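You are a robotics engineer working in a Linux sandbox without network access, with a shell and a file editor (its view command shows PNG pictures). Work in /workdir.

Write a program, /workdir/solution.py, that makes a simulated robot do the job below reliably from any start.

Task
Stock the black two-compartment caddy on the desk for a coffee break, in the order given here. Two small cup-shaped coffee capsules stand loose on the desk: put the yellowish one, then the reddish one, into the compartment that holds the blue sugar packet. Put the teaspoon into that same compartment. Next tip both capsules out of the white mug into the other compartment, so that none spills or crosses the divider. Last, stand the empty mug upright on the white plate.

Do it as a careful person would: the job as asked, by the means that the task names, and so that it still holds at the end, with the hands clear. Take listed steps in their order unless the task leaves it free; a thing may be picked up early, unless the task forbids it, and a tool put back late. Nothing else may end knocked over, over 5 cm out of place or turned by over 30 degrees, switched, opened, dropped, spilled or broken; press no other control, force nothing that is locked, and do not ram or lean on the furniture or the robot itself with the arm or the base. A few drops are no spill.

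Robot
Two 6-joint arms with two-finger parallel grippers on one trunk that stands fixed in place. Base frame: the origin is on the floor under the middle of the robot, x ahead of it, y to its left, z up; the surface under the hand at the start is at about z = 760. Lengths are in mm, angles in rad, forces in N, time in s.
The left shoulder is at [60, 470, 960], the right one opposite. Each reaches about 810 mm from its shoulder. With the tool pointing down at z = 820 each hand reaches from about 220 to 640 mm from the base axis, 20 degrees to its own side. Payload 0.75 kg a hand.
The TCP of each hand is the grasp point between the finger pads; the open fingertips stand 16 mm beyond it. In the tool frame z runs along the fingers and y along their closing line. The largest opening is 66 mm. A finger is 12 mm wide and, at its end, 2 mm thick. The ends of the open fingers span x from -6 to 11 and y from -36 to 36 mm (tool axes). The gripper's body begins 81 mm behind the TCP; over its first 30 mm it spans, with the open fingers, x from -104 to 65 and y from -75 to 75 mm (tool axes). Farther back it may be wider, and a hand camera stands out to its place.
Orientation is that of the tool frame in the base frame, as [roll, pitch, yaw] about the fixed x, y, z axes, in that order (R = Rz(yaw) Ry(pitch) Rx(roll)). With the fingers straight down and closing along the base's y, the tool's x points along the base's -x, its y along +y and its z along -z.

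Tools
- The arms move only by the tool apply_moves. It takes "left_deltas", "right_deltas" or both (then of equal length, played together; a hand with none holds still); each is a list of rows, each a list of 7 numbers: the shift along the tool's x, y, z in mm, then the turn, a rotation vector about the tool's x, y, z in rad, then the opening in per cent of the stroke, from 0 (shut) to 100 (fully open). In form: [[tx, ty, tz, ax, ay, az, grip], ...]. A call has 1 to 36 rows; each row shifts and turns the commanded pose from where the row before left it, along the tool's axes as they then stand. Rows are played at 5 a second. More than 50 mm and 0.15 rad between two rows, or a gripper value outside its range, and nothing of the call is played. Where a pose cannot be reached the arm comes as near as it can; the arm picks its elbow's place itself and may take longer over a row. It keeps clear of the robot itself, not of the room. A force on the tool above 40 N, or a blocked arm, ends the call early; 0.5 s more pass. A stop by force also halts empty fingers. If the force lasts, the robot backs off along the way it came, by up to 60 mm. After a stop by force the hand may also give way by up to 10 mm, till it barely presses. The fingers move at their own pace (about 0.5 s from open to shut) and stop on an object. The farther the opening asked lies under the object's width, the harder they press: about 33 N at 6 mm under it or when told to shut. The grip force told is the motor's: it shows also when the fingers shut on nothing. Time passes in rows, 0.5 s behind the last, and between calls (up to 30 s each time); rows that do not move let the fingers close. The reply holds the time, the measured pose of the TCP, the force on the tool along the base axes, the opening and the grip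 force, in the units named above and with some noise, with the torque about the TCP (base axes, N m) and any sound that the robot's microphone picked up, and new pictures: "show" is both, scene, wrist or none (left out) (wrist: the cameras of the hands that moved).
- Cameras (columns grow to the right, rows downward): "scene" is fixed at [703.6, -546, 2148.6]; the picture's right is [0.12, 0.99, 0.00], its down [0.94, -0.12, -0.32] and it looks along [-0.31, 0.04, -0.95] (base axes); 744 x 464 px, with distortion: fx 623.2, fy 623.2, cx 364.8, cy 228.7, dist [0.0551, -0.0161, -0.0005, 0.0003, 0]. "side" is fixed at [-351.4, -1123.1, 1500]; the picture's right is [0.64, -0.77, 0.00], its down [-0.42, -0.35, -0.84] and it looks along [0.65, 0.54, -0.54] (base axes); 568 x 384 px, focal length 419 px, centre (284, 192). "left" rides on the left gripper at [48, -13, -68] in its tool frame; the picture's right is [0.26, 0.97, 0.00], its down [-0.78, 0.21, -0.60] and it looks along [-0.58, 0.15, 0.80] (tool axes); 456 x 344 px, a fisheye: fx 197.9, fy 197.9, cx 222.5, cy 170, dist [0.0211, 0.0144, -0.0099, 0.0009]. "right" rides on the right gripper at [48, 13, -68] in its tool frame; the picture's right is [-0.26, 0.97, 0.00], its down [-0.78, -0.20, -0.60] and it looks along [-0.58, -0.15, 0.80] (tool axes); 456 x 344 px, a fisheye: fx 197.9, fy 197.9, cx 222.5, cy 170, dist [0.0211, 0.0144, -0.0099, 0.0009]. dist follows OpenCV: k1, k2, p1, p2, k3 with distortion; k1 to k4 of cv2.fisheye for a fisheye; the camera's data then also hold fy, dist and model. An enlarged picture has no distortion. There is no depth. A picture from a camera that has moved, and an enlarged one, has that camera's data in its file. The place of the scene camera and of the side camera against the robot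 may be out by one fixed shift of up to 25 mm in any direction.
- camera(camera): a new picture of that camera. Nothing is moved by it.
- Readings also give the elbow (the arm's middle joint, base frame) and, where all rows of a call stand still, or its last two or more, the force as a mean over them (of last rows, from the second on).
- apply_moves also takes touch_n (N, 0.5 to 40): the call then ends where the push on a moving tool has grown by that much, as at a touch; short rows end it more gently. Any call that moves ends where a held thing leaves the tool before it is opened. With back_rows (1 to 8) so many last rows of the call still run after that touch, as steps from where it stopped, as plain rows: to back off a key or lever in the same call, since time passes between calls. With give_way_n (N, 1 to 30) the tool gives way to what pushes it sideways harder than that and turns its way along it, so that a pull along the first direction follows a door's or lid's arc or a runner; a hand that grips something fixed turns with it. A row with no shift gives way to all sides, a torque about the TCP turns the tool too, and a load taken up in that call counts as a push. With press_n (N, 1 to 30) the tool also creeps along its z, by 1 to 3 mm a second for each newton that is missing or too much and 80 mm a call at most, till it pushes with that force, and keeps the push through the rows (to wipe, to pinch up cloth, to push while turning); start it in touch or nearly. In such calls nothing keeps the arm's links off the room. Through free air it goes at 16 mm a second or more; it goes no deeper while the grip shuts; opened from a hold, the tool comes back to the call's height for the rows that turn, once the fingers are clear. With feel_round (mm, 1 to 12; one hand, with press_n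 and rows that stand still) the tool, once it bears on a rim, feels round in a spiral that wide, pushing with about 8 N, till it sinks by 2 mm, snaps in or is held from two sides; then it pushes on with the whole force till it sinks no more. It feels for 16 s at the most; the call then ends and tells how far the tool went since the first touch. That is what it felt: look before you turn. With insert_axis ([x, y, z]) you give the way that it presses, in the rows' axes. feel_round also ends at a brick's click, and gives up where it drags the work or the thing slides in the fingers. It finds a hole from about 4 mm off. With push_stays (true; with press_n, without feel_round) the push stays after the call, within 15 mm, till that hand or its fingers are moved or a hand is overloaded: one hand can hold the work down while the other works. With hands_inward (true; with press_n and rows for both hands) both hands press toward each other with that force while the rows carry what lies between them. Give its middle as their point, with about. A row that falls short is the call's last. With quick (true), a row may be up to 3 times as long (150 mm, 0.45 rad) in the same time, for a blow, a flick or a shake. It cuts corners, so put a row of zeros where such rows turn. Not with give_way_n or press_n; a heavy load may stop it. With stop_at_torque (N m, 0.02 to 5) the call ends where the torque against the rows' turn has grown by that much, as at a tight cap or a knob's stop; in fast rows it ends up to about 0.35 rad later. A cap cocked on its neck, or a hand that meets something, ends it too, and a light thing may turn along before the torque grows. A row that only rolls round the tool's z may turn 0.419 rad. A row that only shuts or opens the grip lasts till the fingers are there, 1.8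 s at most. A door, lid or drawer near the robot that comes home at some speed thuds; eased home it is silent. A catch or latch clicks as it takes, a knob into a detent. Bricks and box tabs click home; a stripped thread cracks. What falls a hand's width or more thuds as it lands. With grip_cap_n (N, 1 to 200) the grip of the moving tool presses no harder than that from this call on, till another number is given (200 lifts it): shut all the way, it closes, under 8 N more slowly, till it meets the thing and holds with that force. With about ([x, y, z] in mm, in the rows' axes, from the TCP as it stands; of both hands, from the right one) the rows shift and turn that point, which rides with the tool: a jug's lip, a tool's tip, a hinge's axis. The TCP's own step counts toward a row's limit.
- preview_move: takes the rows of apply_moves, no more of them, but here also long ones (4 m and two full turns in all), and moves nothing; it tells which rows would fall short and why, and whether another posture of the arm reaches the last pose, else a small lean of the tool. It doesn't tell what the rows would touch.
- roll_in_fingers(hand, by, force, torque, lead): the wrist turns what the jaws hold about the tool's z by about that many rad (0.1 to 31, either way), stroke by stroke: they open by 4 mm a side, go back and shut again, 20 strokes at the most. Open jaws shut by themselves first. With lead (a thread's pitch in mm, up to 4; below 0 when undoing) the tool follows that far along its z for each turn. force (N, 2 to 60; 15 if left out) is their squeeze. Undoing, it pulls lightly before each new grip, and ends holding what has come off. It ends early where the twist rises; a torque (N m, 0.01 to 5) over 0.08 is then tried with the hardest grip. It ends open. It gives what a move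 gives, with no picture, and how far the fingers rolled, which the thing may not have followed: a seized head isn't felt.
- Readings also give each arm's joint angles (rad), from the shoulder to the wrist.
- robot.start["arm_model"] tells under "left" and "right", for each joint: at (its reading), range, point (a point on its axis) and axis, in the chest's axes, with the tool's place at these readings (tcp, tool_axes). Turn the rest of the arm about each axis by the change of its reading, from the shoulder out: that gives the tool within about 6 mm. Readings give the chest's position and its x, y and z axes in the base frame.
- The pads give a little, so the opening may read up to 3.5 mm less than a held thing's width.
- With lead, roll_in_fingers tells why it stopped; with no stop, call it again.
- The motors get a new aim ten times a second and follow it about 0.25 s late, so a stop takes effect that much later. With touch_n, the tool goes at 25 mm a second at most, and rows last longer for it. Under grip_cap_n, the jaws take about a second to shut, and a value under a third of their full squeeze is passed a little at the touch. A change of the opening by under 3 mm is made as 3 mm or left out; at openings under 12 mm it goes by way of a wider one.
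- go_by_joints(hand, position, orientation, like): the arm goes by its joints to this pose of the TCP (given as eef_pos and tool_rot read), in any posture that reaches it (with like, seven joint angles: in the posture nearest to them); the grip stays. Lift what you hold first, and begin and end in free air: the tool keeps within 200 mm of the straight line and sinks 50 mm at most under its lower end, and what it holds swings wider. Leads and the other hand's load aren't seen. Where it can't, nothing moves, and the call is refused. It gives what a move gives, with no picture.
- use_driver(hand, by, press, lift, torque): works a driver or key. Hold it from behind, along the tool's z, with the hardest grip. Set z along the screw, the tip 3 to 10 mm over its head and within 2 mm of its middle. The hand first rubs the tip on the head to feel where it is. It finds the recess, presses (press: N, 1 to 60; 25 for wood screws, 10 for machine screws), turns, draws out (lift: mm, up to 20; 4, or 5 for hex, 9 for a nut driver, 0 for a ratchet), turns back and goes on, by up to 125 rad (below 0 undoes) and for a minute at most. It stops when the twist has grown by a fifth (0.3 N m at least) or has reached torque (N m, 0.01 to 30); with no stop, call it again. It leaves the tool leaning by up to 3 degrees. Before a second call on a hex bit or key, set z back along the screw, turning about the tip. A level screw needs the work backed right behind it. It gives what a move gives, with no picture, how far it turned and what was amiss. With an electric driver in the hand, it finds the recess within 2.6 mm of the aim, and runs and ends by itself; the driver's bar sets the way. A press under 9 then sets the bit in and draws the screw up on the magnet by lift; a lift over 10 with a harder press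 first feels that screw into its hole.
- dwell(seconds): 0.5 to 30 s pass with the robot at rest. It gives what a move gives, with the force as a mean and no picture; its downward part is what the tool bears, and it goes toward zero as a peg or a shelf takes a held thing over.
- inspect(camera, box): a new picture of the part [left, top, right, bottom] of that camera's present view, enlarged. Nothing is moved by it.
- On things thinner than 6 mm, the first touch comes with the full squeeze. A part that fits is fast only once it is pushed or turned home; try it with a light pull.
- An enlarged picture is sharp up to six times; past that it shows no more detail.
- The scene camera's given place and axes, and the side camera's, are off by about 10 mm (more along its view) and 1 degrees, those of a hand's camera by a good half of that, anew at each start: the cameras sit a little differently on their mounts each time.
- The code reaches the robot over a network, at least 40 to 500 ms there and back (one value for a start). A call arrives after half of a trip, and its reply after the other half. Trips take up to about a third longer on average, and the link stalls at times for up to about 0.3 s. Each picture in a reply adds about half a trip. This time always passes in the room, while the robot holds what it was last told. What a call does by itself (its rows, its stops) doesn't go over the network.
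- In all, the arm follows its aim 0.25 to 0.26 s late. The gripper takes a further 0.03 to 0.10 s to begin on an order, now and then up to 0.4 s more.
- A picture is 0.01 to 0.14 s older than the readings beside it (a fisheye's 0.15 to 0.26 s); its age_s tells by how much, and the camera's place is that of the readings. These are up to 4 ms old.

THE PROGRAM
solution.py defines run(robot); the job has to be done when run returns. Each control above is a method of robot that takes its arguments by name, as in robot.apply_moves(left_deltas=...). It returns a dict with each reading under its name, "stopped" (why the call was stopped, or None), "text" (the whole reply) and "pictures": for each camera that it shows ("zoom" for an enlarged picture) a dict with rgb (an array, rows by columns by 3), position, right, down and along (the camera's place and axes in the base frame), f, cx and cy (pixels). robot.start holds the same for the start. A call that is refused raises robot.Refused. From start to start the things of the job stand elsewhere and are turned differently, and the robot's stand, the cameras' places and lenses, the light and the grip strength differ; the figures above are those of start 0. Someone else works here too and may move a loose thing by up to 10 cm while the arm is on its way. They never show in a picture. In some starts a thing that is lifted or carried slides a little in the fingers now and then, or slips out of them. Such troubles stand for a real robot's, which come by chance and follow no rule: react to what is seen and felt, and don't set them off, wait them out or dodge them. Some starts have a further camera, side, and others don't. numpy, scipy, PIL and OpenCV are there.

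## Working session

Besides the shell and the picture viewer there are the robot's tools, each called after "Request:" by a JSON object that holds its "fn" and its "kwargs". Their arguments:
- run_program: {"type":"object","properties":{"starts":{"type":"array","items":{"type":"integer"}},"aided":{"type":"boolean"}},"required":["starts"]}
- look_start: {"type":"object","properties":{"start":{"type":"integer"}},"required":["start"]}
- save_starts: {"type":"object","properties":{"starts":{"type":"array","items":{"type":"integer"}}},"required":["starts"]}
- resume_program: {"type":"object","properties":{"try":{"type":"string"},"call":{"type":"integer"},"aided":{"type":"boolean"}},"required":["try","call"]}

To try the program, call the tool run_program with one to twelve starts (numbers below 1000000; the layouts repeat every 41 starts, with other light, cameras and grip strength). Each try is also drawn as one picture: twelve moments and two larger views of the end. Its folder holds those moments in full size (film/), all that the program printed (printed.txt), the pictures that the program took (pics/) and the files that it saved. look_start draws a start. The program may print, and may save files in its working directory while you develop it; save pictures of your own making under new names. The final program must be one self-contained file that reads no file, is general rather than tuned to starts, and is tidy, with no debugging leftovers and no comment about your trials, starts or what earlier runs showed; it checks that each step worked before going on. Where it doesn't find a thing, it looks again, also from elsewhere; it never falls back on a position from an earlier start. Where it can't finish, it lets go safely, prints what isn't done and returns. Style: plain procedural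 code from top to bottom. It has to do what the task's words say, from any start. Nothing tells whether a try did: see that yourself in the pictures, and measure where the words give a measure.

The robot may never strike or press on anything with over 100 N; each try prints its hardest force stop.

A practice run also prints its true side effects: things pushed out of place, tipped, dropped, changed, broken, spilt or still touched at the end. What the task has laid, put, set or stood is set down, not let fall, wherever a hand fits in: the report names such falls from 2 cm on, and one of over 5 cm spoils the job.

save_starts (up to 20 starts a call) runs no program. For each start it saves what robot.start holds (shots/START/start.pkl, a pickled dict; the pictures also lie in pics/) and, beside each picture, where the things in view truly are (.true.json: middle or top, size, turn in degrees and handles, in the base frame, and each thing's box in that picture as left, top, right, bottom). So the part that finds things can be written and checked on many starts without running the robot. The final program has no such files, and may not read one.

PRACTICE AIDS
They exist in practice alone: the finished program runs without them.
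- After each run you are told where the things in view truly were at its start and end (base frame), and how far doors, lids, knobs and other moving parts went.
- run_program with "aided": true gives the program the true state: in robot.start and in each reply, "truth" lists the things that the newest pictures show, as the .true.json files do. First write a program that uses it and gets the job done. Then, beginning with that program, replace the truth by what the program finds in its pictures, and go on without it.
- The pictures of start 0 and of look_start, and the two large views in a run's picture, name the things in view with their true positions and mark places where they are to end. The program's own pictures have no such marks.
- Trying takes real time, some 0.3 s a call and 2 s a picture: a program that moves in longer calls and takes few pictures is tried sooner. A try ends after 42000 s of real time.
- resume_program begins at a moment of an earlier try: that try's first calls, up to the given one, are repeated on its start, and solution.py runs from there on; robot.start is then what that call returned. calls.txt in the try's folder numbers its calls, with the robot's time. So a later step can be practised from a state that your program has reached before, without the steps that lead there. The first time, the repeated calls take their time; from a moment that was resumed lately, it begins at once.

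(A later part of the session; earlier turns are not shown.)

```bash
cd /workdir && cat src/10_base.py src/20_vision.py
```

```text
"""Stock the caddy: two capsules and the teaspoon beside the sugar, the mug's capsules
into the other compartment, the mug onto the plate. Lengths in mm, angles in rad."""
import cv2
import numpy as np
from scipy import ndimage
from scipy.optimize import least_squares
from scipy.spatial.transform import Rotation

RANDOM = np.random.default_rng(0)
DESK = 760.0
UP = np.array([0.0, 0.0, 1.0])
SHOULDER = {"left": np.array([60.0, 470, 960]), "right": np.array([60.0, -470, 960])}
MIRROR = {"left": -1, "right": 1}
JOINT_LOW = np.array([-3.054, -1.815, 0.035, -3.054, -1.832, -3.054])
JOINT_HIGH = np.array([3.054, 1.221, 3.106, 3.054, 2.199, 3.054])
UPPER_ARM = np.array([59.55, 0, 300])
FOREARM, WRIST_TO_TCP, STROKE = 300.0, 200.0, 66.0
FINGERTIP = np.array([3.0, 0, 16])          # the point between the fingertips, tool frame

# The things' sizes; heights count from the desk.
CADDY_RIM, CADDY_TOP, CADDY_FLOOR = 117.0, 210.0, 4.0
MUG_RADIUS, MUG_BORE, MUG_HEIGHT = 40.0, 36.3, 95.0
PLATE_RADIUS, PLATE_RIM, PLATE_WELL = 99.5, 19.0, 7.0


# ---------------------------------------------------------------- geometry

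def turn(axis, angle):
    """Rotation matrices about the x (0), y (1) or z (2) axis."""
    angle = np.asarray(angle, float)
    i, j = (axis + 1) % 3, (axis + 2) % 3
    m = np.zeros(angle.shape + (3, 3))
    m[..., axis, axis] = 1
    m[..., i, i] = m[..., j, j] = np.cos(angle)
    m[..., j, i] = np.sin(angle)
    m[..., i, j] = -np.sin(angle)
    return m


def spin(vector):
    """Rotation matrices of rotation vectors."""
    vector = np.asarray(vector, float)
    return Rotation.from_rotvec(vector.reshape(-1, 3)).as_matrix().reshape(vector.shape + (3,))


def xyz(x, y, z):
    return np.stack(np.broadcast_arrays(x, y, z), -1).astype(float)


def wrap(angle):
    return (angle + np.pi) % (2 * np.pi) - np.pi


def placed(spot, points):
    """Points of a thing that stands on the desk at spot = (x, y, yaw), in the base frame."""
    return np.asarray(points, float) @ turn(2, spot[2]).T + [spot[0], spot[1], DESK]


def local(spot, points):
    return (points - np.array([spot[0], spot[1], DESK])) @ turn(2, spot[2])


def ring(radius, z, n=48):
    a = np.arange(n) * 2 * np.pi / n
    return xyz(radius * np.cos(a), radius * np.sin(a), z)


def rounded(half_x, half_y, radius, z):
    a = (np.arange(4)[:, None] + np.linspace(0.001, 0.999, 7)).ravel() * np.pi / 2
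    c, s = np.cos(a), np.sin(a)
    return xyz(np.sign(c) * (half_x - radius) + radius * c, np.sign(s) * (half_y - radius) + radius * s, z)


def oblong(x0, x1, y0, y1, z):
    return xyz([x0, x1, x1, x0], [y0, y0, y1, y1], z)


def along(corners, step):
    """Evenly spaced points round a closed polygon."""
    corners = np.vstack([corners, corners[:1]])
    length = np.r_[0, np.cumsum(np.linalg.norm(np.diff(corners, axis=0), axis=1))]
    at = np.arange(0, length[-1], step)
    return np.stack([np.interp(at, length, c) for c in corners.T], -1)


def forward(hand, q):
    """TCP, tool axes and elbow for joint angles q."""
    q = np.asarray(q, float)
    axes = turn(2, q[..., 0]) @ turn(1, q[..., 1])
    elbow = SHOULDER[hand] + axes @ UPPER_ARM
    axes = axes @ turn(1, q[..., 2])
    wrist = elbow + FOREARM * axes[..., 2]
    axes = axes @ turn(2, q[..., 3]) @ turn(1, q[..., 4]) @ turn(2, q[..., 5])
    return wrist + WRIST_TO_TCP * axes[..., 2], axes, elbow


def inverse(hand, tcp, axes):
    """Joint angles (elbow up, wrist bent forward) for a tool pose, and the reach to spare."""
    wrist = tcp - WRIST_TO_TCP * axes[..., 2] - SHOULDER[hand]
    upper, crank = np.linalg.norm(UPPER_ARM), np.arctan2(UPPER_ARM[0], UPPER_ARM[2])
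    far = np.linalg.norm(wrist, axis=-1)
    bend = np.arccos(np.clip((far ** 2 - upper ** 2 - FOREARM ** 2) / (2 * upper * FOREARM), -1, 1))
    rise = np.arctan2(FOREARM * np.sin(bend), upper + FOREARM * np.cos(bend))
    q0 = np.arctan2(wrist[..., 1], wrist[..., 0])
    q1 = np.arccos(wrist[..., 2] / far) - rise - crank
    q2 = bend + crank
    m = np.swapaxes(turn(2, q0) @ turn(1, q1 + q2), -1, -2) @ axes
    q3 = np.arctan2(m[..., 1, 2], m[..., 0, 2])
    q4 = np.arccos(np.clip(m[..., 2, 2], -1, 1))
    q5 = np.arctan2(m[..., 2, 1], -m[..., 2, 0])
    return np.stack([q0, q1, q2, q3, q4, q5], -1), upper + FOREARM - far


def read_joints(reply, hand):
    s = MIRROR[hand]
    return np.array(reply[hand + "_joint angles"])[[0, 1, 3, 4, 5, 6]] * [s, 1, 1, s, 1, s]


# ---------------------------------------------------------------- shapes, each a list of convex parts

def finger_parts(gap):
    """The tapered ends of both fingers, tool frame."""
    end = np.vstack([oblong(-1.7, 8.8, 0, 2, 16), oblong(-19.7, 17.8, 4.5, 23, -34)])
    return [(end + [0, gap / 2, 0]) * [1, side, 1] for side in (-1, 1)]


def arm_parts(hand, q):
    """Rough upper arm, forearm and hand, base frame."""
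    tcp, axes, elbow = forward(hand, q)
    ball = np.vstack([ring(30, -30, 6), ring(42, 0, 8), ring(30, 30, 6)])
    links = [SHOULDER[hand] + ball, elbow + ball, tcp - WRIST_TO_TCP * axes[:, 2] + ball]
    gripper = np.vstack([oblong(-5, 10, -38, 38, 16), oblong(-25, 25, -78, 78, -95), oblong(-110, 65, -25, 25, -110)])
    return [np.vstack(pair) for pair in zip(links, links[1:] + [tcp + gripper @ axes.T])]


def handle_parts():
    a = np.linspace(-np.pi / 2, np.pi / 2, 7)
    cuts = [xyz(42 + np.array([25, 34, 34, 25]) * np.cos(t), [-7, -7, 7, 7],
                52 + np.array([25, 34, 34, 25]) * np.sin(t)) for t in a]
    return [np.vstack(pair) for pair in zip(cuts, cuts[1:])]


SHAPES = {
    "caddy": [np.vstack([rounded(179.5, 129.5, 35, CADDY_RIM - 0.5), rounded(179.5, 129.5, 35, CADDY_RIM - 4.5)]),
              np.vstack([rounded(176, 126, 32, CADDY_RIM - 5), rounded(162.4, 110.6, 28, 0)]),
              np.vstack([oblong(-172, 172, -4, 4, CADDY_RIM), oblong(-100, 100, -4, 4, CADDY_TOP)])],
    "plate": [np.vstack([ring(PLATE_RADIUS, PLATE_RIM), ring(60, 0)])],
    "mug": [np.vstack([ring(MUG_RADIUS, MUG_HEIGHT - 1), ring(38, 3)])] + handle_parts(),
}
TOP = {"caddy": CADDY_RIM, "plate": PLATE_RIM, "mug": MUG_HEIGHT}
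PLATFORM = np.vstack([oblong(-200, 180, -625, 625, 835), oblong(-200, 180, -625, 625, 800)])


# ---------------------------------------------------------------- cameras

def project(cam, points):
    """Pixels of points in the base frame."""
    x, y, z = np.moveaxis((points - cam["position"]) @ cam["axes"], -1, 0)
    if cam.get("model") == "fisheye":
        r = np.hypot(x, y) + 1e-9
        t = np.minimum(np.arctan2(r, z), 1.7)
        scale = t * np.polyval([*cam["dist"][::-1], 1], t * t) / r
        u, v = x * scale, y * scale
    else:
        z = np.maximum(z, 1e-3)
        u, v = np.clip(x / z, -20, 20), np.clip(y / z, -20, 20)
        if "dist" in cam:
            k1, k2, p1, p2, k3 = cam["dist"]
            r2 = np.minimum(u * u + v * v, 2)
            scale = np.polyval([k3, k2, k1, 1], r2)
            u, v = (u * scale + 2 * p1 * u * v + p2 * (r2 + 2 * u * u),
                    v * scale + 2 * p2 * u * v + p1 * (r2 + 2 * v * v))
    return np.stack([cam["cx"] + cam["f"] * u, cam["cy"] + cam.get("fy", cam["f"]) * v], -1)


def nudged(cam, change):
    """The camera shifted by change[:3] and turned by change[3:]."""
    return dict(cam, position=cam["position"] + change[:3], axes=spin(change[3:6]) @ cam["axes"])


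def shot_of(picture, source, reply):
    """A picture with what the robot read beside it."""
    axes = Rotation.from_matrix(np.stack([picture[k] for k in ("right", "down", "along")], 1)).as_matrix()
    shot = dict(picture, source=source, axes=axes, position=np.array(picture["position"], float))
    if source in SHOULDER:
        tool = Rotation.from_euler("xyz", reply[source + "_tool_rot"]).as_matrix()
        shot.update(joints=read_joints(reply, source), gap=reply[source + "_finger_gap"],
                    mount=((shot["position"] - reply[source + "_eef_pos"]) @ tool, tool.T @ axes))
    else:
        shot["arms"] = [part for hand in SHOULDER for part in arm_parts(hand, read_joints(reply, hand))]
    return shot


def corrected(shot, errors):
    """The shot with its camera where it truly is. A fixed camera's errors are a shift and a turn;
    a hand's are six joint offsets, then the shift and turn of its camera on the mount."""
    error = errors[shot["source"]]
    if shot["source"] not in SHOULDER:
        return nudged(shot, error)
    tcp, tool, _ = forward(shot["source"], shot["joints"] + error[:6])
    return dict(shot, tcp=tcp, tool=tool, position=tcp + tool @ (shot["mount"][0] + error[6:9]),
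                axes=tool @ spin(error[9:12]) @ shot["mount"][1])


def sample(image, pixels):
    pixels = np.asarray(pixels, np.float32)
    flat = pixels if pixels.ndim == 3 else pixels[None]
    values = cv2.remap(image, flat[..., 0], flat[..., 1], cv2.INTER_LINEAR)
    return values if pixels.ndim == 3 else values[0]


def outline(eye, part, step):
    """Points on the edges of a convex part that bound it as seen from the eye, clockwise."""
    rays = part - eye
    rays = rays / np.linalg.norm(rays, axis=1, keepdims=True)
    view = -UP if rays[:, 2].max() < -0.05 else rays.mean(0)
    right = np.cross(view, np.eye(3)[np.argmin(np.abs(view))])
    flat = rays @ np.stack([right, np.cross(view, right)], 1) / np.maximum(rays @ view, 0.01)[:, None]
    return along(part[cv2.convexHull(flat.astype(np.float32) * 1000, returnPoints=False)[:, 0]], step)


def covered(cam, parts):
    """Mask of the pixels that the parts cover."""
    mask = np.zeros(cam["rgb"].shape[:2], np.float32)
    for part in parts:
        edge = outline(cam["position"], part, np.ptp(part, axis=0).max() / 25)
        cv2.fillPoly(mask, [np.round(project(cam, edge) * 8).astype(np.int32)], 1, shift=3)
    return mask


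def lens_mask(cam):
    rows, cols = np.indices(cam["rgb"].shape[:2])
    reach = 1.1 * cam["f"] if cam.get("model") == "fisheye" else np.inf
    return (np.hypot(cols - cam["cx"], rows - cam["cy"]) < reach).astype(np.float32)


def open_view(cam):
    """Mask of the pixels where neither the robot nor what it holds hides the room."""
    parts = [PLATFORM] + cam.get("arms", [])
    if "tool" in cam:
        root = np.vstack([oblong(-22, 20, 3, 25, -32), oblong(-30, 29, 4, 28, -52), oblong(-30, 29, 5, 28, -64)])
        own = finger_parts(cam["gap"]) + [(root + [0, cam["gap"] / 2, 0]) * [1, side, 1] for side in (-1, 1)]
        parts += [cam["tcp"] + part @ cam["tool"].T for part in own + cam.get("held", [])]
    return cv2.erode(lens_mask(cam) * (1 - covered(cam, parts)), np.ones((7, 7)))


def top_view(cam, centre, half, height, step):
    """The picture laid out on a level plane, with its pixels sorted into soft colour classes.
    Rows run along the base's x, columns along its y."""
    half = np.broadcast_to(half, 2)
    xs, ys = (centre[i] + step * np.arange(-(half[i] // step), half[i] // step + 1) for i in (0, 1))
    points = xyz(xs[:, None], ys[None, :], DESK + height)
    pixels = project(cam, points)
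    rgb = sample(cv2.GaussianBlur(cam["rgb"].astype(np.float32), (0, 0), 0.7), pixels)
    seen = (sample(open_view(cam), pixels) > 0.99).astype(np.float32)
    return dict(colours(rgb, seen, cam["rgb"]), points=points, seen=seen, step=step, height=height, cam=cam)


def ramp(value, zero, one):
    return np.clip((value - zero) / (one - zero), 0, 1).astype(np.float32)


def colours(rgb, seen, whole):
    """Colour classes, judged against the desk's wood so that light and colour cast drop out."""
    pool = np.vstack([rgb[seen > 0], whole[::12, ::12].reshape(-1, 3)]) + 6.0
    r, g, b = pool.T
    orange = pool[(r > 1.15 * g) & (r < 2.3 * g) & (g > 1.25 * b) & (r > 40)]
    wood = np.median(orange, 0) if len(orange) else np.array([160.0, 105, 60])
    r, g, b = np.moveaxis(np.log((rgb + 6) / wood), -1, 0)
    greener, bluer = g - r, b - g
    unlike = ramp(np.hypot(1.6 * greener, bluer), 0.16, 0.38)
    dark = ramp(r, -0.45, -0.8) * unlike
    tint = (bluer - 1.22 * greener).astype(np.float32)      # zero for wood and for white; red is above, yellow below
    blue = ramp(greener + bluer, 1.1, 1.3) * ramp(tint, -0.45, -0.3)
    grey = ramp(greener, 0.08, 0.2) * ramp(bluer, 0.05, 0.22) * ramp(tint, -0.45, -0.25) * (1 - blue)
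    return dict(rgb=rgb, light=g.astype(np.float32), unlike=unlike, dark=dark, tint=tint, blue=blue,
                white=grey * ramp(g, -0.5, -0.15), pale=ramp(greener + bluer, 0.05, 0.6))


def sketch(view, parts, at, half):
    """Mask of how parts that stand round the point `at` would look in the top view."""
    n = int(half // view["step"])
    image = np.zeros((2 * n + 1, 2 * n + 1), np.uint8)
    eye = view["cam"]["position"] - [at[0], at[1], DESK]
    for part in parts:
        flat = eye[:2] + (part - eye)[:, :2] * ((view["height"] - eye[2]) / np.minimum(part[:, 2:] - eye[2], -5))
        hull = cv2.convexHull(np.round((flat[:, ::-1] / view["step"] + n) * 16).astype(np.int32))
        cv2.fillConvexPoly(image, hull, 1, shift=4)
    return image > 0


def share(view, image, mask, hidden=0.5):
    """For each place, the mean of the image under the mask; what isn't seen counts as `hidden`."""
    kernel = mask.astype(np.float32) / max(mask.sum(), 1)
    return hidden + cv2.filter2D((image - hidden) * view["seen"], -1, kernel, borderType=cv2.BORDER_CONSTANT)


def surround(view, mask, near, far):
    away = ndimage.distance_transform_edt(~mask) * view["step"]
    return (away > near) & (away <= far)


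def best_place(view, score, yaw):
    at = np.unravel_index(np.argmax(score), score.shape)
    return float(score[at]), np.array([*view["points"][at][:2], yaw])


def near(view, centre, half):
    return np.all(np.abs(view["points"][..., :2] - centre[:2]) <= half, -1)


def spot_large(cam, name, centre, half, yaws, seen_from):
    """Rough place of the caddy or the plate by its colour and silhouette: (score, spot)."""
    size, step = (280, 6) if name == "caddy" else (130, 4)
    view = top_view(cam, centre, np.add(half, size), TOP[name], step)
    image = view["dark"] if name == "caddy" else view["white"] * ramp(view["light"], 0.1, 0.3)
    found = []
    for yaw in yaws:
        mask = sketch(view, [part @ turn(2, yaw).T for part in SHAPES[name]], seen_from, size)
        score = ((share(view, image, mask) + share(view, image, surround(view, ~mask, 0, 20))) / 2
                 - share(view, image, surround(view, mask, 0, 4 * step)))
        found.append(best_place(view, score * near(view, centre, half), yaw))
    return max(found, key=lambda f: f[0])


def spot_mug(cam, centre, half):
    """Rough place of the mug by the bright ring of its rim: (score, spot); the yaw is its handle's."""
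    view = top_view(cam, centre, np.add(half, 50), MUG_HEIGHT, 2)
    pale = np.log(view["rgb"][..., 2] + 20)
    score = 0
    for direction in ring(0.5, 0, 16)[:, :2]:
        inner, rim, outer = (tuple(-np.round(r * direction).astype(int)) for r in (26, 37.5, 46))
        bright = np.roll(pale, rim, (0, 1))
        stands_out = (0.7 * ramp(bright - np.roll(pale, outer, (0, 1)), 0, 0.3)
                      + 0.3 * ramp(bright - np.roll(pale, inner, (0, 1)), 0, 0.2))
        score = score + stands_out * np.roll(view["white"] * view["seen"], rim, (0, 1)) / 16
    score, spot = best_place(view, cv2.GaussianBlur(score, (0, 0), 0.7) * near(view, centre, half), 0)
    yaws = np.radians(np.arange(0, 360, 3))
    a = np.linspace(-0.8, 1.3, 12)
    image, rise = edge_image(cam, "mug", 0.7), 0
    for side, weight in ((-14, 1), (-4, -1), (4, -1), (14, 1)):
        arc = xyz(42 + 29.5 * np.cos(a), side, 52 + 30 * np.sin(a))
        rise = rise + weight * sample(image, project(cam, placed(spot, arc @ turn(2, -yaws))))
    spot[2] = yaws[np.argmax(np.clip(rise, -0.2, 0.5).sum(1) + 0.2 * rise.sum(1))]
    return score, spot


def spot_thing(cam, name, centre, half):
    """Rough place of the caddy, the plate or the mug within `half` of `centre`: (score, spot)."""
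    if name == "mug":
        return spot_mug(cam, centre, half)
    yaws = np.radians(np.arange(-90, 90, 4)) if name == "caddy" else [0.0]
    _, spot = spot_large(cam, name, centre, half, yaws, centre if np.max(half) < 300 else cam["position"])
    return spot_large(cam, name, spot, 40, yaws, spot)


# ---------------------------------------------------------------- fitting outlines to edges

def off_plate(spots):
    """How far the mug is from the plate's middle."""
    return np.linalg.norm(spots["mug"][:2] - spots["plate"][:2]) if "plate" in spots else np.inf


def standing(spots, name, points):
    """Points of a large thing in the base frame; the mug may stand on the plate."""
    return placed(spots[name], points) + PLATE_WELL * UP * (name == "mug" and off_plate(spots) < PLATE_RADIUS)


def expected_edges(cam, spots, name):
    """Points of a thing's outline that should show against the background: (own frame, pixels, normals).
    In front of the plate the mug shows by the near side of its mouth."""
    eye = local(spots[name], cam["position"])
    loops = [outline(eye, part, 5.0 if name == "mug" else 9.0) for part in SHAPES[name]]
    outer = sum(map(len, loops))
    if name == "mug" and off_plate(spots) < PLATE_RADIUS:
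        loops.append(ring(MUG_BORE, MUG_HEIGHT - 1, 72))
    ahead = np.vstack([np.roll(loop, -1, 0) for loop in loops])
    points = (np.vstack(loops) + ahead) / 2
    pixels = project(cam, standing(spots, name, points))
    tangent = project(cam, standing(spots, name, ahead)) - pixels
    normals = tangent[:, ::-1] * [1, -1] / (np.linalg.norm(tangent, axis=1, keepdims=True) + 1e-9)
    view = open_view(cam)
    things = covered(cam, [standing(spots, n, part) for n in SHAPES if n in spots for part in SHAPES[n]])
    keep = np.r_[sample(things, pixels + 3 * normals)[:outer] < 0.01, points[outer:, :2] @ eye[:2] > 0]
    keep &= (sample(view, pixels + 3 * normals) > 0.99) & (sample(view, pixels - 3 * normals) > 0.99)
    return points[keep], pixels[keep], normals[keep]


def edge_image(cam, name, blur):
    """An image whose values rise from the thing to the wood round it."""
    r, _, b = np.moveaxis(cam["rgb"].astype(np.float32), -1, 0)
    image = r - 0.5 * b if name == "caddy" else 0.3 * r - b
    return cv2.GaussianBlur(image, (0, 0), blur) / float(np.percentile(r, 80) + 10)


def find_edges(cam, spots, name, reach):
    """The edges found within `reach` pixels of a thing's expected outline: (name, points, pixels, normals)."""
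    points, pixels, normals = expected_edges(cam, spots, name)
    if len(points) == 0:
        return name, points, pixels, normals
    steps = np.arange(-reach - 1, reach + 1.1, 0.25)
    profile = sample(edge_image(cam, name, 0.7), pixels[:, None] + steps[:, None] * normals[:, None])
    slope = ndimage.gaussian_filter1d(profile, 2.5, axis=1, order=1, mode="nearest") * 4
    best = np.argmax(slope * (1 - 0.3 * (steps / (reach + 1)) ** 2), 1)
    keep = (slope[np.arange(len(best)), best] > 0.025) & (np.abs(steps[best]) <= reach)
    return name, points[keep], (pixels + steps[best, None] * normals)[keep], normals[keep]


def misfit(cam, spots, edges):
    """Distances in pixels between found edges and the outlines."""
    return np.concatenate([np.sum((project(cam, standing(spots, name, points)) - pixels) * normals, 1)
                           for name, points, pixels, normals in edges])


def solve(residuals, start, spread, scale):
    """Robust least squares for values that are expected within `spread` of zero."""
    def weighed(x):
        r = residuals(x * spread) / scale
        return np.r_[np.sign(r) * np.sqrt(np.log1p(r * r)), 2 * x]
    return least_squares(weighed, start / spread, max_nfev=25, ftol=1e-4, diff_step=None).x * spread


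def align(cam, spots):
    """Turn and shift a hand camera till the large things' outlines lie on their edges."""
    tries = np.radians(np.mgrid[-11:12:1.5, -11:12:1.5, -12:13:2].reshape(3, -1).T)
    score = np.zeros(len(tries))
    for name in SHAPES:
        points, _, normals = expected_edges(cam, spots, name)
        if len(points):
            image, view = edge_image(cam, name, 2.0), open_view(cam)
            rays = placed(spots[name], points[::2]) - cam["position"]
            pixels = project(cam, cam["position"] + rays @ spin(tries))
            outer, inner = pixels + 4 * normals[::2], pixels - 4 * normals[::2]
            rise = np.clip(sample(image, outer) - sample(image, inner), -0.1, 0.3)
            score += np.sum(rise * sample(view, outer) * sample(view, inner), 1)
    change = np.r_[0, 0, 0, tries[np.argmax(score)]]
    for reach in (10, 6, 3):
        edges = [find_edges(nudged(cam, change), spots, name, reach) for name in SHAPES]
        change = solve(lambda x: misfit(nudged(cam, x), spots, edges), change,
                       np.array([30, 30, 30, 0.15, 0.15, 0.15]), reach / 4)
    return nudged(cam, change)


ERROR_SPREAD = {
    "scene": np.r_[15, 15, 25, np.radians([1, 1, 1])],
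    "left": np.r_[np.radians([1.2, 0.7, 0.7, 4, 2, 4]), 6, 6, 6, np.radians([0.6, 0.6, 0.6])],
}
ERROR_SPREAD["right"] = ERROR_SPREAD["left"]
SPOT_SPREAD = np.array([100, 100, 0.5])


def adjust(world, shots, edges, sources, names, scale):
    """Fit the errors of the given cameras and the places of the given things to all the edges."""
    errors, spots = world["errors"], world["spots"]
    spread = [ERROR_SPREAD[s] for s in sources] + [SPOT_SPREAD] * len(names)

    def unpack(x):
        values = np.split(x, np.cumsum([len(s) for s in spread]))
        return ({**errors, **dict(zip(sources, values))},
                {**spots, **{n: spots[n] + v for n, v in zip(names, values[len(sources):])}})

    def residuals(x):
        new_errors, new_spots = unpack(x)
        return np.concatenate([misfit(corrected(s, new_errors), new_spots, e) for s, e in zip(shots, edges)])

    start = np.concatenate([errors[s] for s in sources] + [np.zeros(3)] * len(names))
    world["errors"], world["spots"] = unpack(solve(residuals, start, np.concatenate(spread), scale))


def refine(world, shots, sources, names, reaches):
    """Search for edges ever closer to the outlines, and fit to them each time."""
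    for reach in reaches:
        cams = [corrected(shot, world["errors"]) for shot in shots]
        edges = [[find_edges(cam, world["spots"], name, reach) for name in names] for cam in cams]
        adjust(world, shots, edges, sources, names, max(reach / 4, 0.6))


def agreement(world, shot, name):
    """The share of a thing's visible outline that lies on an edge; low where little of it shows."""
    cam, spots = corrected(shot, world["errors"]), world["spots"]
    return len(find_edges(cam, spots, name, 2.5)[1]) / max(len(expected_edges(cam, spots, name)[0]), 20)


def find_large(world, shot, name):
    """Bring the place of the caddy, the plate or the mug up to date; tells whether the shot shows it."""
    last = world["spots"].get(name)
    if last is not None and shot["source"] == "scene" and agreement(world, shot, name) > 0.7:
        return True

    def fitted(spot):
        trial = dict(world, spots={**world["spots"], name: spot})
        refine(trial, [shot], [], [name], (8, 4, 2) if shot["source"] == "scene" else (12, 6, 3))
        return agreement(trial, shot, name), trial["spots"][name]

    found = (0, None) if last is None else fitted(last)
    if found[0] < 0.75:
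        window = (np.array([400, 0]), [450, 1200]) if last is None else (last, 200)
        score, spot = spot_thing(corrected(shot, world["errors"]), name, *window)
        if score > 0.3:
            found = max(found, fitted(spot), key=lambda f: f[0])
    if found[0] < 0.55:
        return False
    for inside in [other for other in SMALL if name == "caddy" and stowed(world, other)]:
        spot = world["spots"][inside]
        world["spots"][inside] = np.r_[placed(found[1], local(last, spot))[:2], spot[2] + found[1][2] - last[2]]
    world["spots"][name] = found[1]
    return True
```

```bash
cd /workdir && cat src/25_small.py src/30_plan.py
```

```text
# ---------------------------------------------------------------- the small things

CAPSULE = [np.vstack([ring(17, 0, 12), ring(17, 2, 12)]), np.vstack([ring(14.5, 2, 12), ring(11.5, 27, 12)])]
SPOON = [np.vstack([ring(1, 10, 12) * [23, 14, 1] + [46, 0, 0], [46, 0, 0]]),
         np.vstack([oblong(8, 24, -2.5, 2.5, 12), oblong(-70, -52, -5, 5, 2)])]
SMALL = {"yellow capsule": CAPSULE, "red capsule": CAPSULE, "teaspoon": SPOON}
TINT = {"yellow capsule": -1, "red capsule": 1}


def silhouette(view, parts):
    """Mask of the top view's cells that the parts cover."""
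    return sample(covered(view["cam"], parts), project(view["cam"], view["points"])) > 0.5


def large_parts(world, names=tuple(SHAPES)):
    return [placed(world["spots"][name], part) for name in names for part in SHAPES[name]]


def compartment(world, points):
    """1 for places in the sugar's compartment, -1 for those in the other, 0 outside the caddy."""
    u, v, _ = np.moveaxis(local(world["spots"]["caddy"], points), -1, 0)
    return np.sign(v * world["sugar"][1]) * ((np.abs(u) < 160) & (np.abs(v) < 110))


def stowed(world, name):
    return name in world["spots"] and compartment(world, world["spots"][name]) == 1


def above_floor(view, value, inside):
    """By how much a value of each cell inside the caddy exceeds that of the floor and the walls round it."""
    value = np.where(inside, value, np.median(value[inside]) if inside.any() else 0)
    skip = round(6 / view["step"])
    return inside * (value - cv2.resize(ndimage.median_filter(value[::skip, ::skip], 13), value.shape[::-1]))


def spot_small(world, cam, name, centre, half, step, count=4):
    """Likely places of the spoon or a capsule (yellow, red or any) within `half` of `centre`,
    on the desk or in the caddy, best first: [(score, spot)]."""
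    size, shape = (110, SPOON) if name == "teaspoon" else (60, CAPSULE)
    view = top_view(cam, centre, np.add(half, size), 10, step)
    caddy, mouth = large_parts(world, ["caddy"]), placed(world["spots"]["caddy"], rounded(172, 122, 30, CADDY_RIM))
    desk = ~ndimage.binary_dilation(silhouette(view, caddy), iterations=round(5 / step))
    inside = silhouette(view, [mouth]) & ~silhouette(view, caddy[2:]) & (view["seen"] > 0)
    lighter = above_floor(view, np.log(view["rgb"].max(-1) + 6), inside)
    pale = view["pale"] * desk + ramp(lighter, 0.1, 0.35)
    image = np.maximum(pale, view["unlike"] * desk)
    view["seen"] = view["seen"] * (desk | inside)
    tint = view["tint"] * desk + above_floor(view, view["tint"], inside) * pale
    tint = np.clip(TINT[name] * tint if name in TINT else np.abs(tint), -0.5, 0.5)

    def match(yaw):
        parts = [sketch(view, [part @ turn(2, yaw).T], centre, size) for part in shape]
        whole = parts[0] | parts[1]
        outside = share(view, image, surround(view, whole, 2 + step, 8 + step), 0.2)
        if name == "teaspoon":
            bowl = share(view, image + ramp(-lighter, 0.1, 0.3), parts[0], 0.3)
            return np.sqrt(np.abs(bowl * share(view, image, parts[1], 0.3))) - 1.5 * outside
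        rows, cols = np.indices(whole.shape) - np.reshape(ndimage.center_of_mass(whole), (2, 1, 1))
        sector = np.floor(np.arctan2(rows, cols) * 3 / np.pi) % 6
        pale_all_round = np.min([share(view, pale, whole & (sector == i), 0.3) for i in range(6)], 0)
        tinted = share(view, tint, surround(view, ~whole, 4, 99), 0)
        steep = parts[0].sum() / whole.sum()        # from the side, the coloured band shows in place of the pale top
        return (share(view, image, whole) - outside) * ramp(pale_all_round, 0, 0.45 * steep) * ramp(tinted, 0, 0.045)

    score, facing = np.full(image.shape, -1.0), np.zeros(image.shape)
    for yaw in np.radians(np.arange(0, 360, 4)) if name == "teaspoon" else [0.0]:
        new = match(yaw)
        facing[new > score] = yaw
        score = np.maximum(score, new)
    score *= near(view, centre, half) & (~inside | (compartment(world, view["points"]) != 0))
    found = []
    for _ in range(count):
        found.append(best_place(view, score, facing.flat[np.argmax(score)]))
        score[near(view, found[-1][1], size / 3)] = 0
    return found


def spot_sugar(world, cam):
    """Place of the blue packet in the caddy's frame, or None."""
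    view = top_view(cam, world["spots"]["caddy"], 230, CADDY_RIM, 3)
    at = local(world["spots"]["caddy"], view["points"])
    blue = view["blue"] * view["seen"] * np.all(np.abs(at[..., :2]) < [175, 125], -1)
    patches, count = ndimage.label(blue > 0.5)
    largest = max((patches == i + 1 for i in range(count)), key=np.sum, default=patches > 0)
    return at[largest].mean(0) if largest.sum() * view["step"] ** 2 > 600 else None


def map_clutter(world, cam):
    """Note what else stands on the desk. Narrow things count as low; broad bright ones count as tall,
    and so does the back of the desk where the picture doesn't show it."""
    view = top_view(cam, world["spots"]["caddy"], 800, 0, 4)
    ours = ndimage.binary_dilation(silhouette(view, large_parts(world)), iterations=4)
    back = local(world["spots"]["caddy"], view["points"])[..., 0]
    unknown = (sample(lens_mask(cam), project(cam, view["points"])) < 1) & (back > 120)
    other = ndimage.binary_opening((view["unlike"] * (1 - view["dark"]) * view["seen"] > 0.7) & ~ours & (back > -150))
    solid = ndimage.binary_fill_holes(other | ndimage.binary_dilation(unknown, iterations=4))
    patches, count = ndimage.label(other & (ndimage.distance_transform_edt(solid) * view["step"] > 40))
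    bright = [i for i in range(1, count + 1) if np.percentile(view["light"][patches == i], 75) > 0.35]
    tall = other & (ndimage.distance_transform_edt(~np.isin(patches, bright)) * view["step"] < 60)
    tall = ndimage.binary_dilation(tall, iterations=4) | unknown & ~ndimage.binary_dilation(ours, iterations=12)
    world["clutter"] = dict(view=view, layers=[(other, 50), (tall, 350)])


def erase_clutter(world, name):
    """Take a small thing of the job out of the clutter."""
    clutter = world["clutter"]
    mask = silhouette(clutter["view"], [placed(world["spots"][name], part) for part in SMALL[name]])
    keep = ~ndimage.binary_dilation(mask, iterations=4)
    clutter["layers"] = [(layer & keep, height) for layer, height in clutter["layers"]]


# ---------------------------------------------------------------- keeping clear

FINGERS_DOWN = turn(1, np.pi)
SIGHT = np.array([-0.75, 0, 0.66])          # where the hand camera sees past the fingers, tool frame
NOTHING = np.zeros((0, 4))


def balls(points, radius=0):
    points = np.reshape(points, (-1, 3))
    return np.c_[points, np.broadcast_to(radius, len(points))]


def skin(*sections):
    """Points on the surface that runs through the given polygons."""
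    points = list(sections)
    for a, b in zip(sections, sections[1:]):
        points += [along(p, 12) for p in np.linspace(a, b, 2 + int(np.abs(b - a).max() // 20))]
    return np.unique(np.vstack(points), axis=0)


FINGER = skin(oblong(-2, 9, 0, 2, 16), oblong(-20, 18, 4, 23, -34), oblong(-28, 26, 5, 25, -56))
PALM = np.vstack([
    balls(skin(oblong(-21, 19, -75, 75, -80), oblong(-21, 28, -75, 75, -105))),
    balls(oblong(-37, -24, -10, 10, -93)),
    balls(skin(*[xyz([-102, -58, -69, -112], y, [-100, -119, -145, -126]) for y in (-24, 24)])),
    balls([[-12, 0, -125], [10, 0, -165], [0, 0, -200]], [28, 36, 42])])


def outside_box(x, y, half_x, half_y, radius):
    """Signed distance from a rectangle with round corners."""
    x, y = np.abs(x) - half_x + radius, np.abs(y) - half_y + radius
    return joined(x, y) - radius


def joined(a, b):
    """Signed distance from where two signed distances, at right angles, are both negative."""
    return np.sqrt(np.maximum(a, 0) ** 2 + np.maximum(b, 0) ** 2) + np.minimum(np.maximum(a, b), 0)


def obstacles(world, without=(), capsule=(17, 31)):
    """A function that gives the distance of points from all that the hand must not touch."""
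    spots, view = world["spots"], world["clutter"]["view"]
    sizes = {"plate": (100, 100, 100, PLATE_RIM), "mug": (40, 40, 40, MUG_HEIGHT), "teaspoon": (70, 12, 12, 14),
             **{name: (capsule[0], capsule[0], *capsule) for name in TINT}}
    blocks = [(spots[name], *size) for name, size in sizes.items() if name in spots and name not in without]
    blocks += [([-10, 0, 0], 190, 625, 0, 75), *[([*s[:2], 0], 70, 70, 70, 240) for s in SHOULDER.values()]]
    if "mug" not in without:
        blocks.append(([*placed(spots["mug"], [58, 0, 0])[:2], spots["mug"][2]], 20, 9, 5, 86))
    if "sugar" in world:
        blocks.append(([*placed(spots["caddy"], world["sugar"])[:2], spots["caddy"][2]], 48, 35, 10, 145))
    layers = [((ndimage.distance_transform_edt(~mask) - ndimage.distance_transform_edt(mask)) * view["step"], height)
              for mask, height in world["clutter"]["layers"] if mask.any()]
    eye, corner = view["cam"]["position"], view["points"][0, 0]

    def seen_from(spot, x, y):
        c, s = float(np.cos(spot[2])), float(np.sin(spot[2]))
        x, y = x - float(spot[0]), y - float(spot[1])
        return c * x + s * y, c * y - s * x

    def distance(points):
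        x, y, z = (points - DESK * UP).reshape(-1, 3).T.astype(np.float32, order="C")
        u, v = seen_from(spots["caddy"], x, y)
        flare = np.clip(z / CADDY_RIM, 0, 1)
        ridge = np.maximum(z - CADDY_TOP, 0.79 * (np.abs(u) - 100) + 0.61 * (z - CADDY_TOP))
        away = [joined(np.abs(outside_box(u, v, 160 + 15 * flare, 109.5 + 16.5 * flare, 30)) - 2, z - CADDY_RIM),
                joined(np.abs(outside_box(u, v, 177, 127, 33)) - 3, np.abs(z - CADDY_RIM + 3) - 3),
                joined(np.abs(v) - 4, np.maximum(ridge, np.abs(u) - 175))]
        away += [joined(outside_box(*seen_from(spot, x, y), *size), z - top) for spot, *size, top in blocks]
        stretch = (eye[2] - DESK) / (eye[2] - DESK - z)
        cells = [tuple(np.clip((c - corner[i]) / view["step"] + 0.5, 0, len(view["seen"]) - 1).astype(int)
                       for i, c in enumerate(xy))
                 for xy in ((x, y), (eye[0] + (x - eye[0]) * stretch, eye[1] + (y - eye[1]) * stretch))]
        away += [joined(np.maximum(flat[cells[0]], flat[cells[1]]), z - top) for flat, top in layers]
        away.append(z + 30 * ("desk" in without))
        return np.min(away, 0).reshape(points.shape[:-1])

    return distance


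def clearance(distance, hand, q, gap, load=NOTHING):
    """How near the hand, its load (balls in the tool frame) and the forearm come to anything."""
    tcp, axes, elbow = forward(hand, q)
    fingers = FINGER + [0, gap / 2, 0]
    body = np.vstack([PALM, balls(fingers), balls(fingers * [1, -1, 1]), [51, 17 * MIRROR[hand], -88, 15]])
    forearm = np.linspace(tcp - WRIST_TO_TCP * axes[..., 2], elbow, 6)
    least = distance(forearm).min(0) - 36
    for part in (body, load):
        if part.size:
            points = tcp[..., None, :] + part[..., :3] @ np.swapaxes(axes, -1, -2)
            least = np.minimum(least, (distance(points) - part[..., 3]).min(-1))
    return least


def tight(slack):
    """A cost that fades where there is slack and grows steadily where there is none."""
    return np.exp(-np.maximum(slack, 0)) + 3 * np.maximum(-slack, 0)


def judge(world, distance, hand, tcp, axes, gap, load=NOTHING, wanted=10):
    """Joint angles, cost and least slack (in mm; negative where it can't be done) of tool poses."""
    q, reach = inverse(hand, tcp, axes)
    read = q - world["errors"][hand][:6]
    margin = np.minimum(np.minimum(read - JOINT_LOW, JOINT_HIGH - read).min(-1) - 0.04, q[..., 4] - 0.12)
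    clear = clearance(distance, hand, q, gap, load)
    cost = tight(clear / wanted) + 2 * tight(clear / 3) + 0.7 * tight(margin / 0.08) + tight((reach - 8) / 12)
    return q, cost, np.minimum(np.minimum(clear, 200 * margin), reach - 3)


def choose(option, ranges, like=None, count=40, rounds=20):
    """The cheapest plan with values in the given ranges, found by differential evolution, or the plan with the
    values `like`. option(*values) describes many plans at once: a dict of arrays, one of them their cost."""
    if like is None:
        low, high = np.transpose(ranges)
        tries = RANDOM.uniform(low, high, (5 * count, len(low)))
        costs = option(*tries.T)["cost"]
        tries, costs = tries[np.argsort(costs)[:count]], np.sort(costs)[:count]
        for _ in range(rounds):
            leaders = tries[np.argsort(costs)[RANDOM.integers(0, count // 4, count)]]
            step = leaders - tries + RANDOM.permutation(tries) - RANDOM.permutation(tries)
            new = np.clip(tries + RANDOM.uniform(0.3, 0.9, (count, 1)) * step, low, high)
            new_costs = option(*new.T)["cost"]
            better = new_costs < costs
            tries[better], costs[better] = new[better], new_costs[better]
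        like = tries[np.argmin(costs)]
    return dict({key: value[0] for key, value in option(*like[:, None]).items()}, values=like)


def hand_down(yaw, pitch, roll=0):
    """Tool axes: fingers down, turned about the upright, then leaned along and across the fingers' width."""
    return turn(2, yaw) @ turn(0, roll) @ turn(1, pitch) @ FINGERS_DOWN


def carried(axes, vectors):
    return (axes @ np.asarray(vectors, float)[..., None])[..., 0]


def plan_way(world, hand, goal):
    """A smooth way in joint angles from where the arm is to the goal, well clear of everything."""
    arm, distance = world["arms"][hand], obstacles(world, [world["arms"][hand]["holds"]])
    ends = np.array([joints(world, hand), goal])
    tcp, axes, _ = forward(hand, ends)
    gap = max(world["reply"][hand + "_finger_gap"], arm["opening"])
    offset = world["errors"][hand][:6]

    def curve(bends, t):
        a, b = np.moveaxis(bends, -2, 0)[..., None, :]
        return (1 - t) ** 3 * ends[0] + 3 * (1 - t) ** 2 * t * a + 3 * (1 - t) * t ** 2 * b + t ** 3 * ends[1]

    def option(*shifts):
        bends = inverse(hand, tcp + np.stack(shifts, -1).reshape(-1, 2, 3), axes)[0]
        bends[..., 3::2] = ends[:, 3::2] + wrap(bends[..., 3::2] - ends[:, 3::2])
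        bends = np.clip(bends, JOINT_LOW + offset + 0.05, JOINT_HIGH + offset - 0.05)
        bends[..., 2] = np.maximum(bends[..., 2], 0.95)     # a stretched arm reads its friction as a force
        q = curve(bends, np.linspace(0.04, 0.96, 16)[:, None])
        way, tool, _ = forward(hand, q)
        clear = clearance(distance, hand, q, gap, arm["load"])
        cost = tight((clear - 10) / 10).sum(1) + np.linalg.norm(np.diff(way, axis=1), axis=2).sum(1) / 1000
        if arm["upright"] is not None:
            cost += tight((carried(tool, arm["upright"])[..., 2].min(1) - 0.4) / 0.05)
        return dict(bends=bends, cost=cost, clear=clear.min(1))

    plain = option(*np.zeros((6, 1)))
    easy = plain["clear"][0] > 45 and arm["upright"] is None
    ranges = [(-120, 120), (-120, 120), (0, 320)] * 2
    bends = plain["bends"][0] if easy else choose(option, ranges, None, 16, 10)["bends"]
    return curve(bends, np.linspace(0, 1, 80)[:, None])


def viewpoints(world, hand, target, near_far, count, steep=0.65):
    """Postures, as unlike as may be, from which the hand camera looks down at the target."""
    down, bearing, roll = RANDOM.uniform([np.arcsin(steep), -np.pi, -np.pi], [1.5, np.pi, np.pi], (1500, 3)).T
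    axes = turn(2, bearing) @ turn(1, down + np.pi / 2) @ turn(2, roll) @ turn(1, -np.arctan2(SIGHT[0], SIGHT[2]))
    tcp = target - RANDOM.uniform(*near_far, (1500, 1)) * carried(axes, SIGHT) - carried(axes, [48, 0, -68])
    q, cost, _ = judge(world, obstacles(world, [world["arms"][hand]["holds"]]), hand, tcp, axes, STROKE,
                       world["arms"][hand]["load"], wanted=35)
    cost += tight((tcp[:, 0] - 100) / 30) + tight((-0.2 - axes[:, 2, 2]) / 0.1) + tight((1.9 - np.abs(q[:, 3])) / 0.1)
    cost += tight((np.linalg.norm((tcp - SHOULDER[hand])[:, :2], axis=1) - 170) / 20)
    q = q[np.argsort(cost)[:40]]
    chosen = [q[np.argmin(np.linalg.norm(q - joints(world, hand), axis=1))]]
    while len(chosen) < count:
        apart = np.linalg.norm((q[:, None] - chosen) * [2, 2, 2, 1.5, 1.5, 0.7], axis=2).min(1)
        chosen.append(q[np.argmax(apart)])
    return chosen
```

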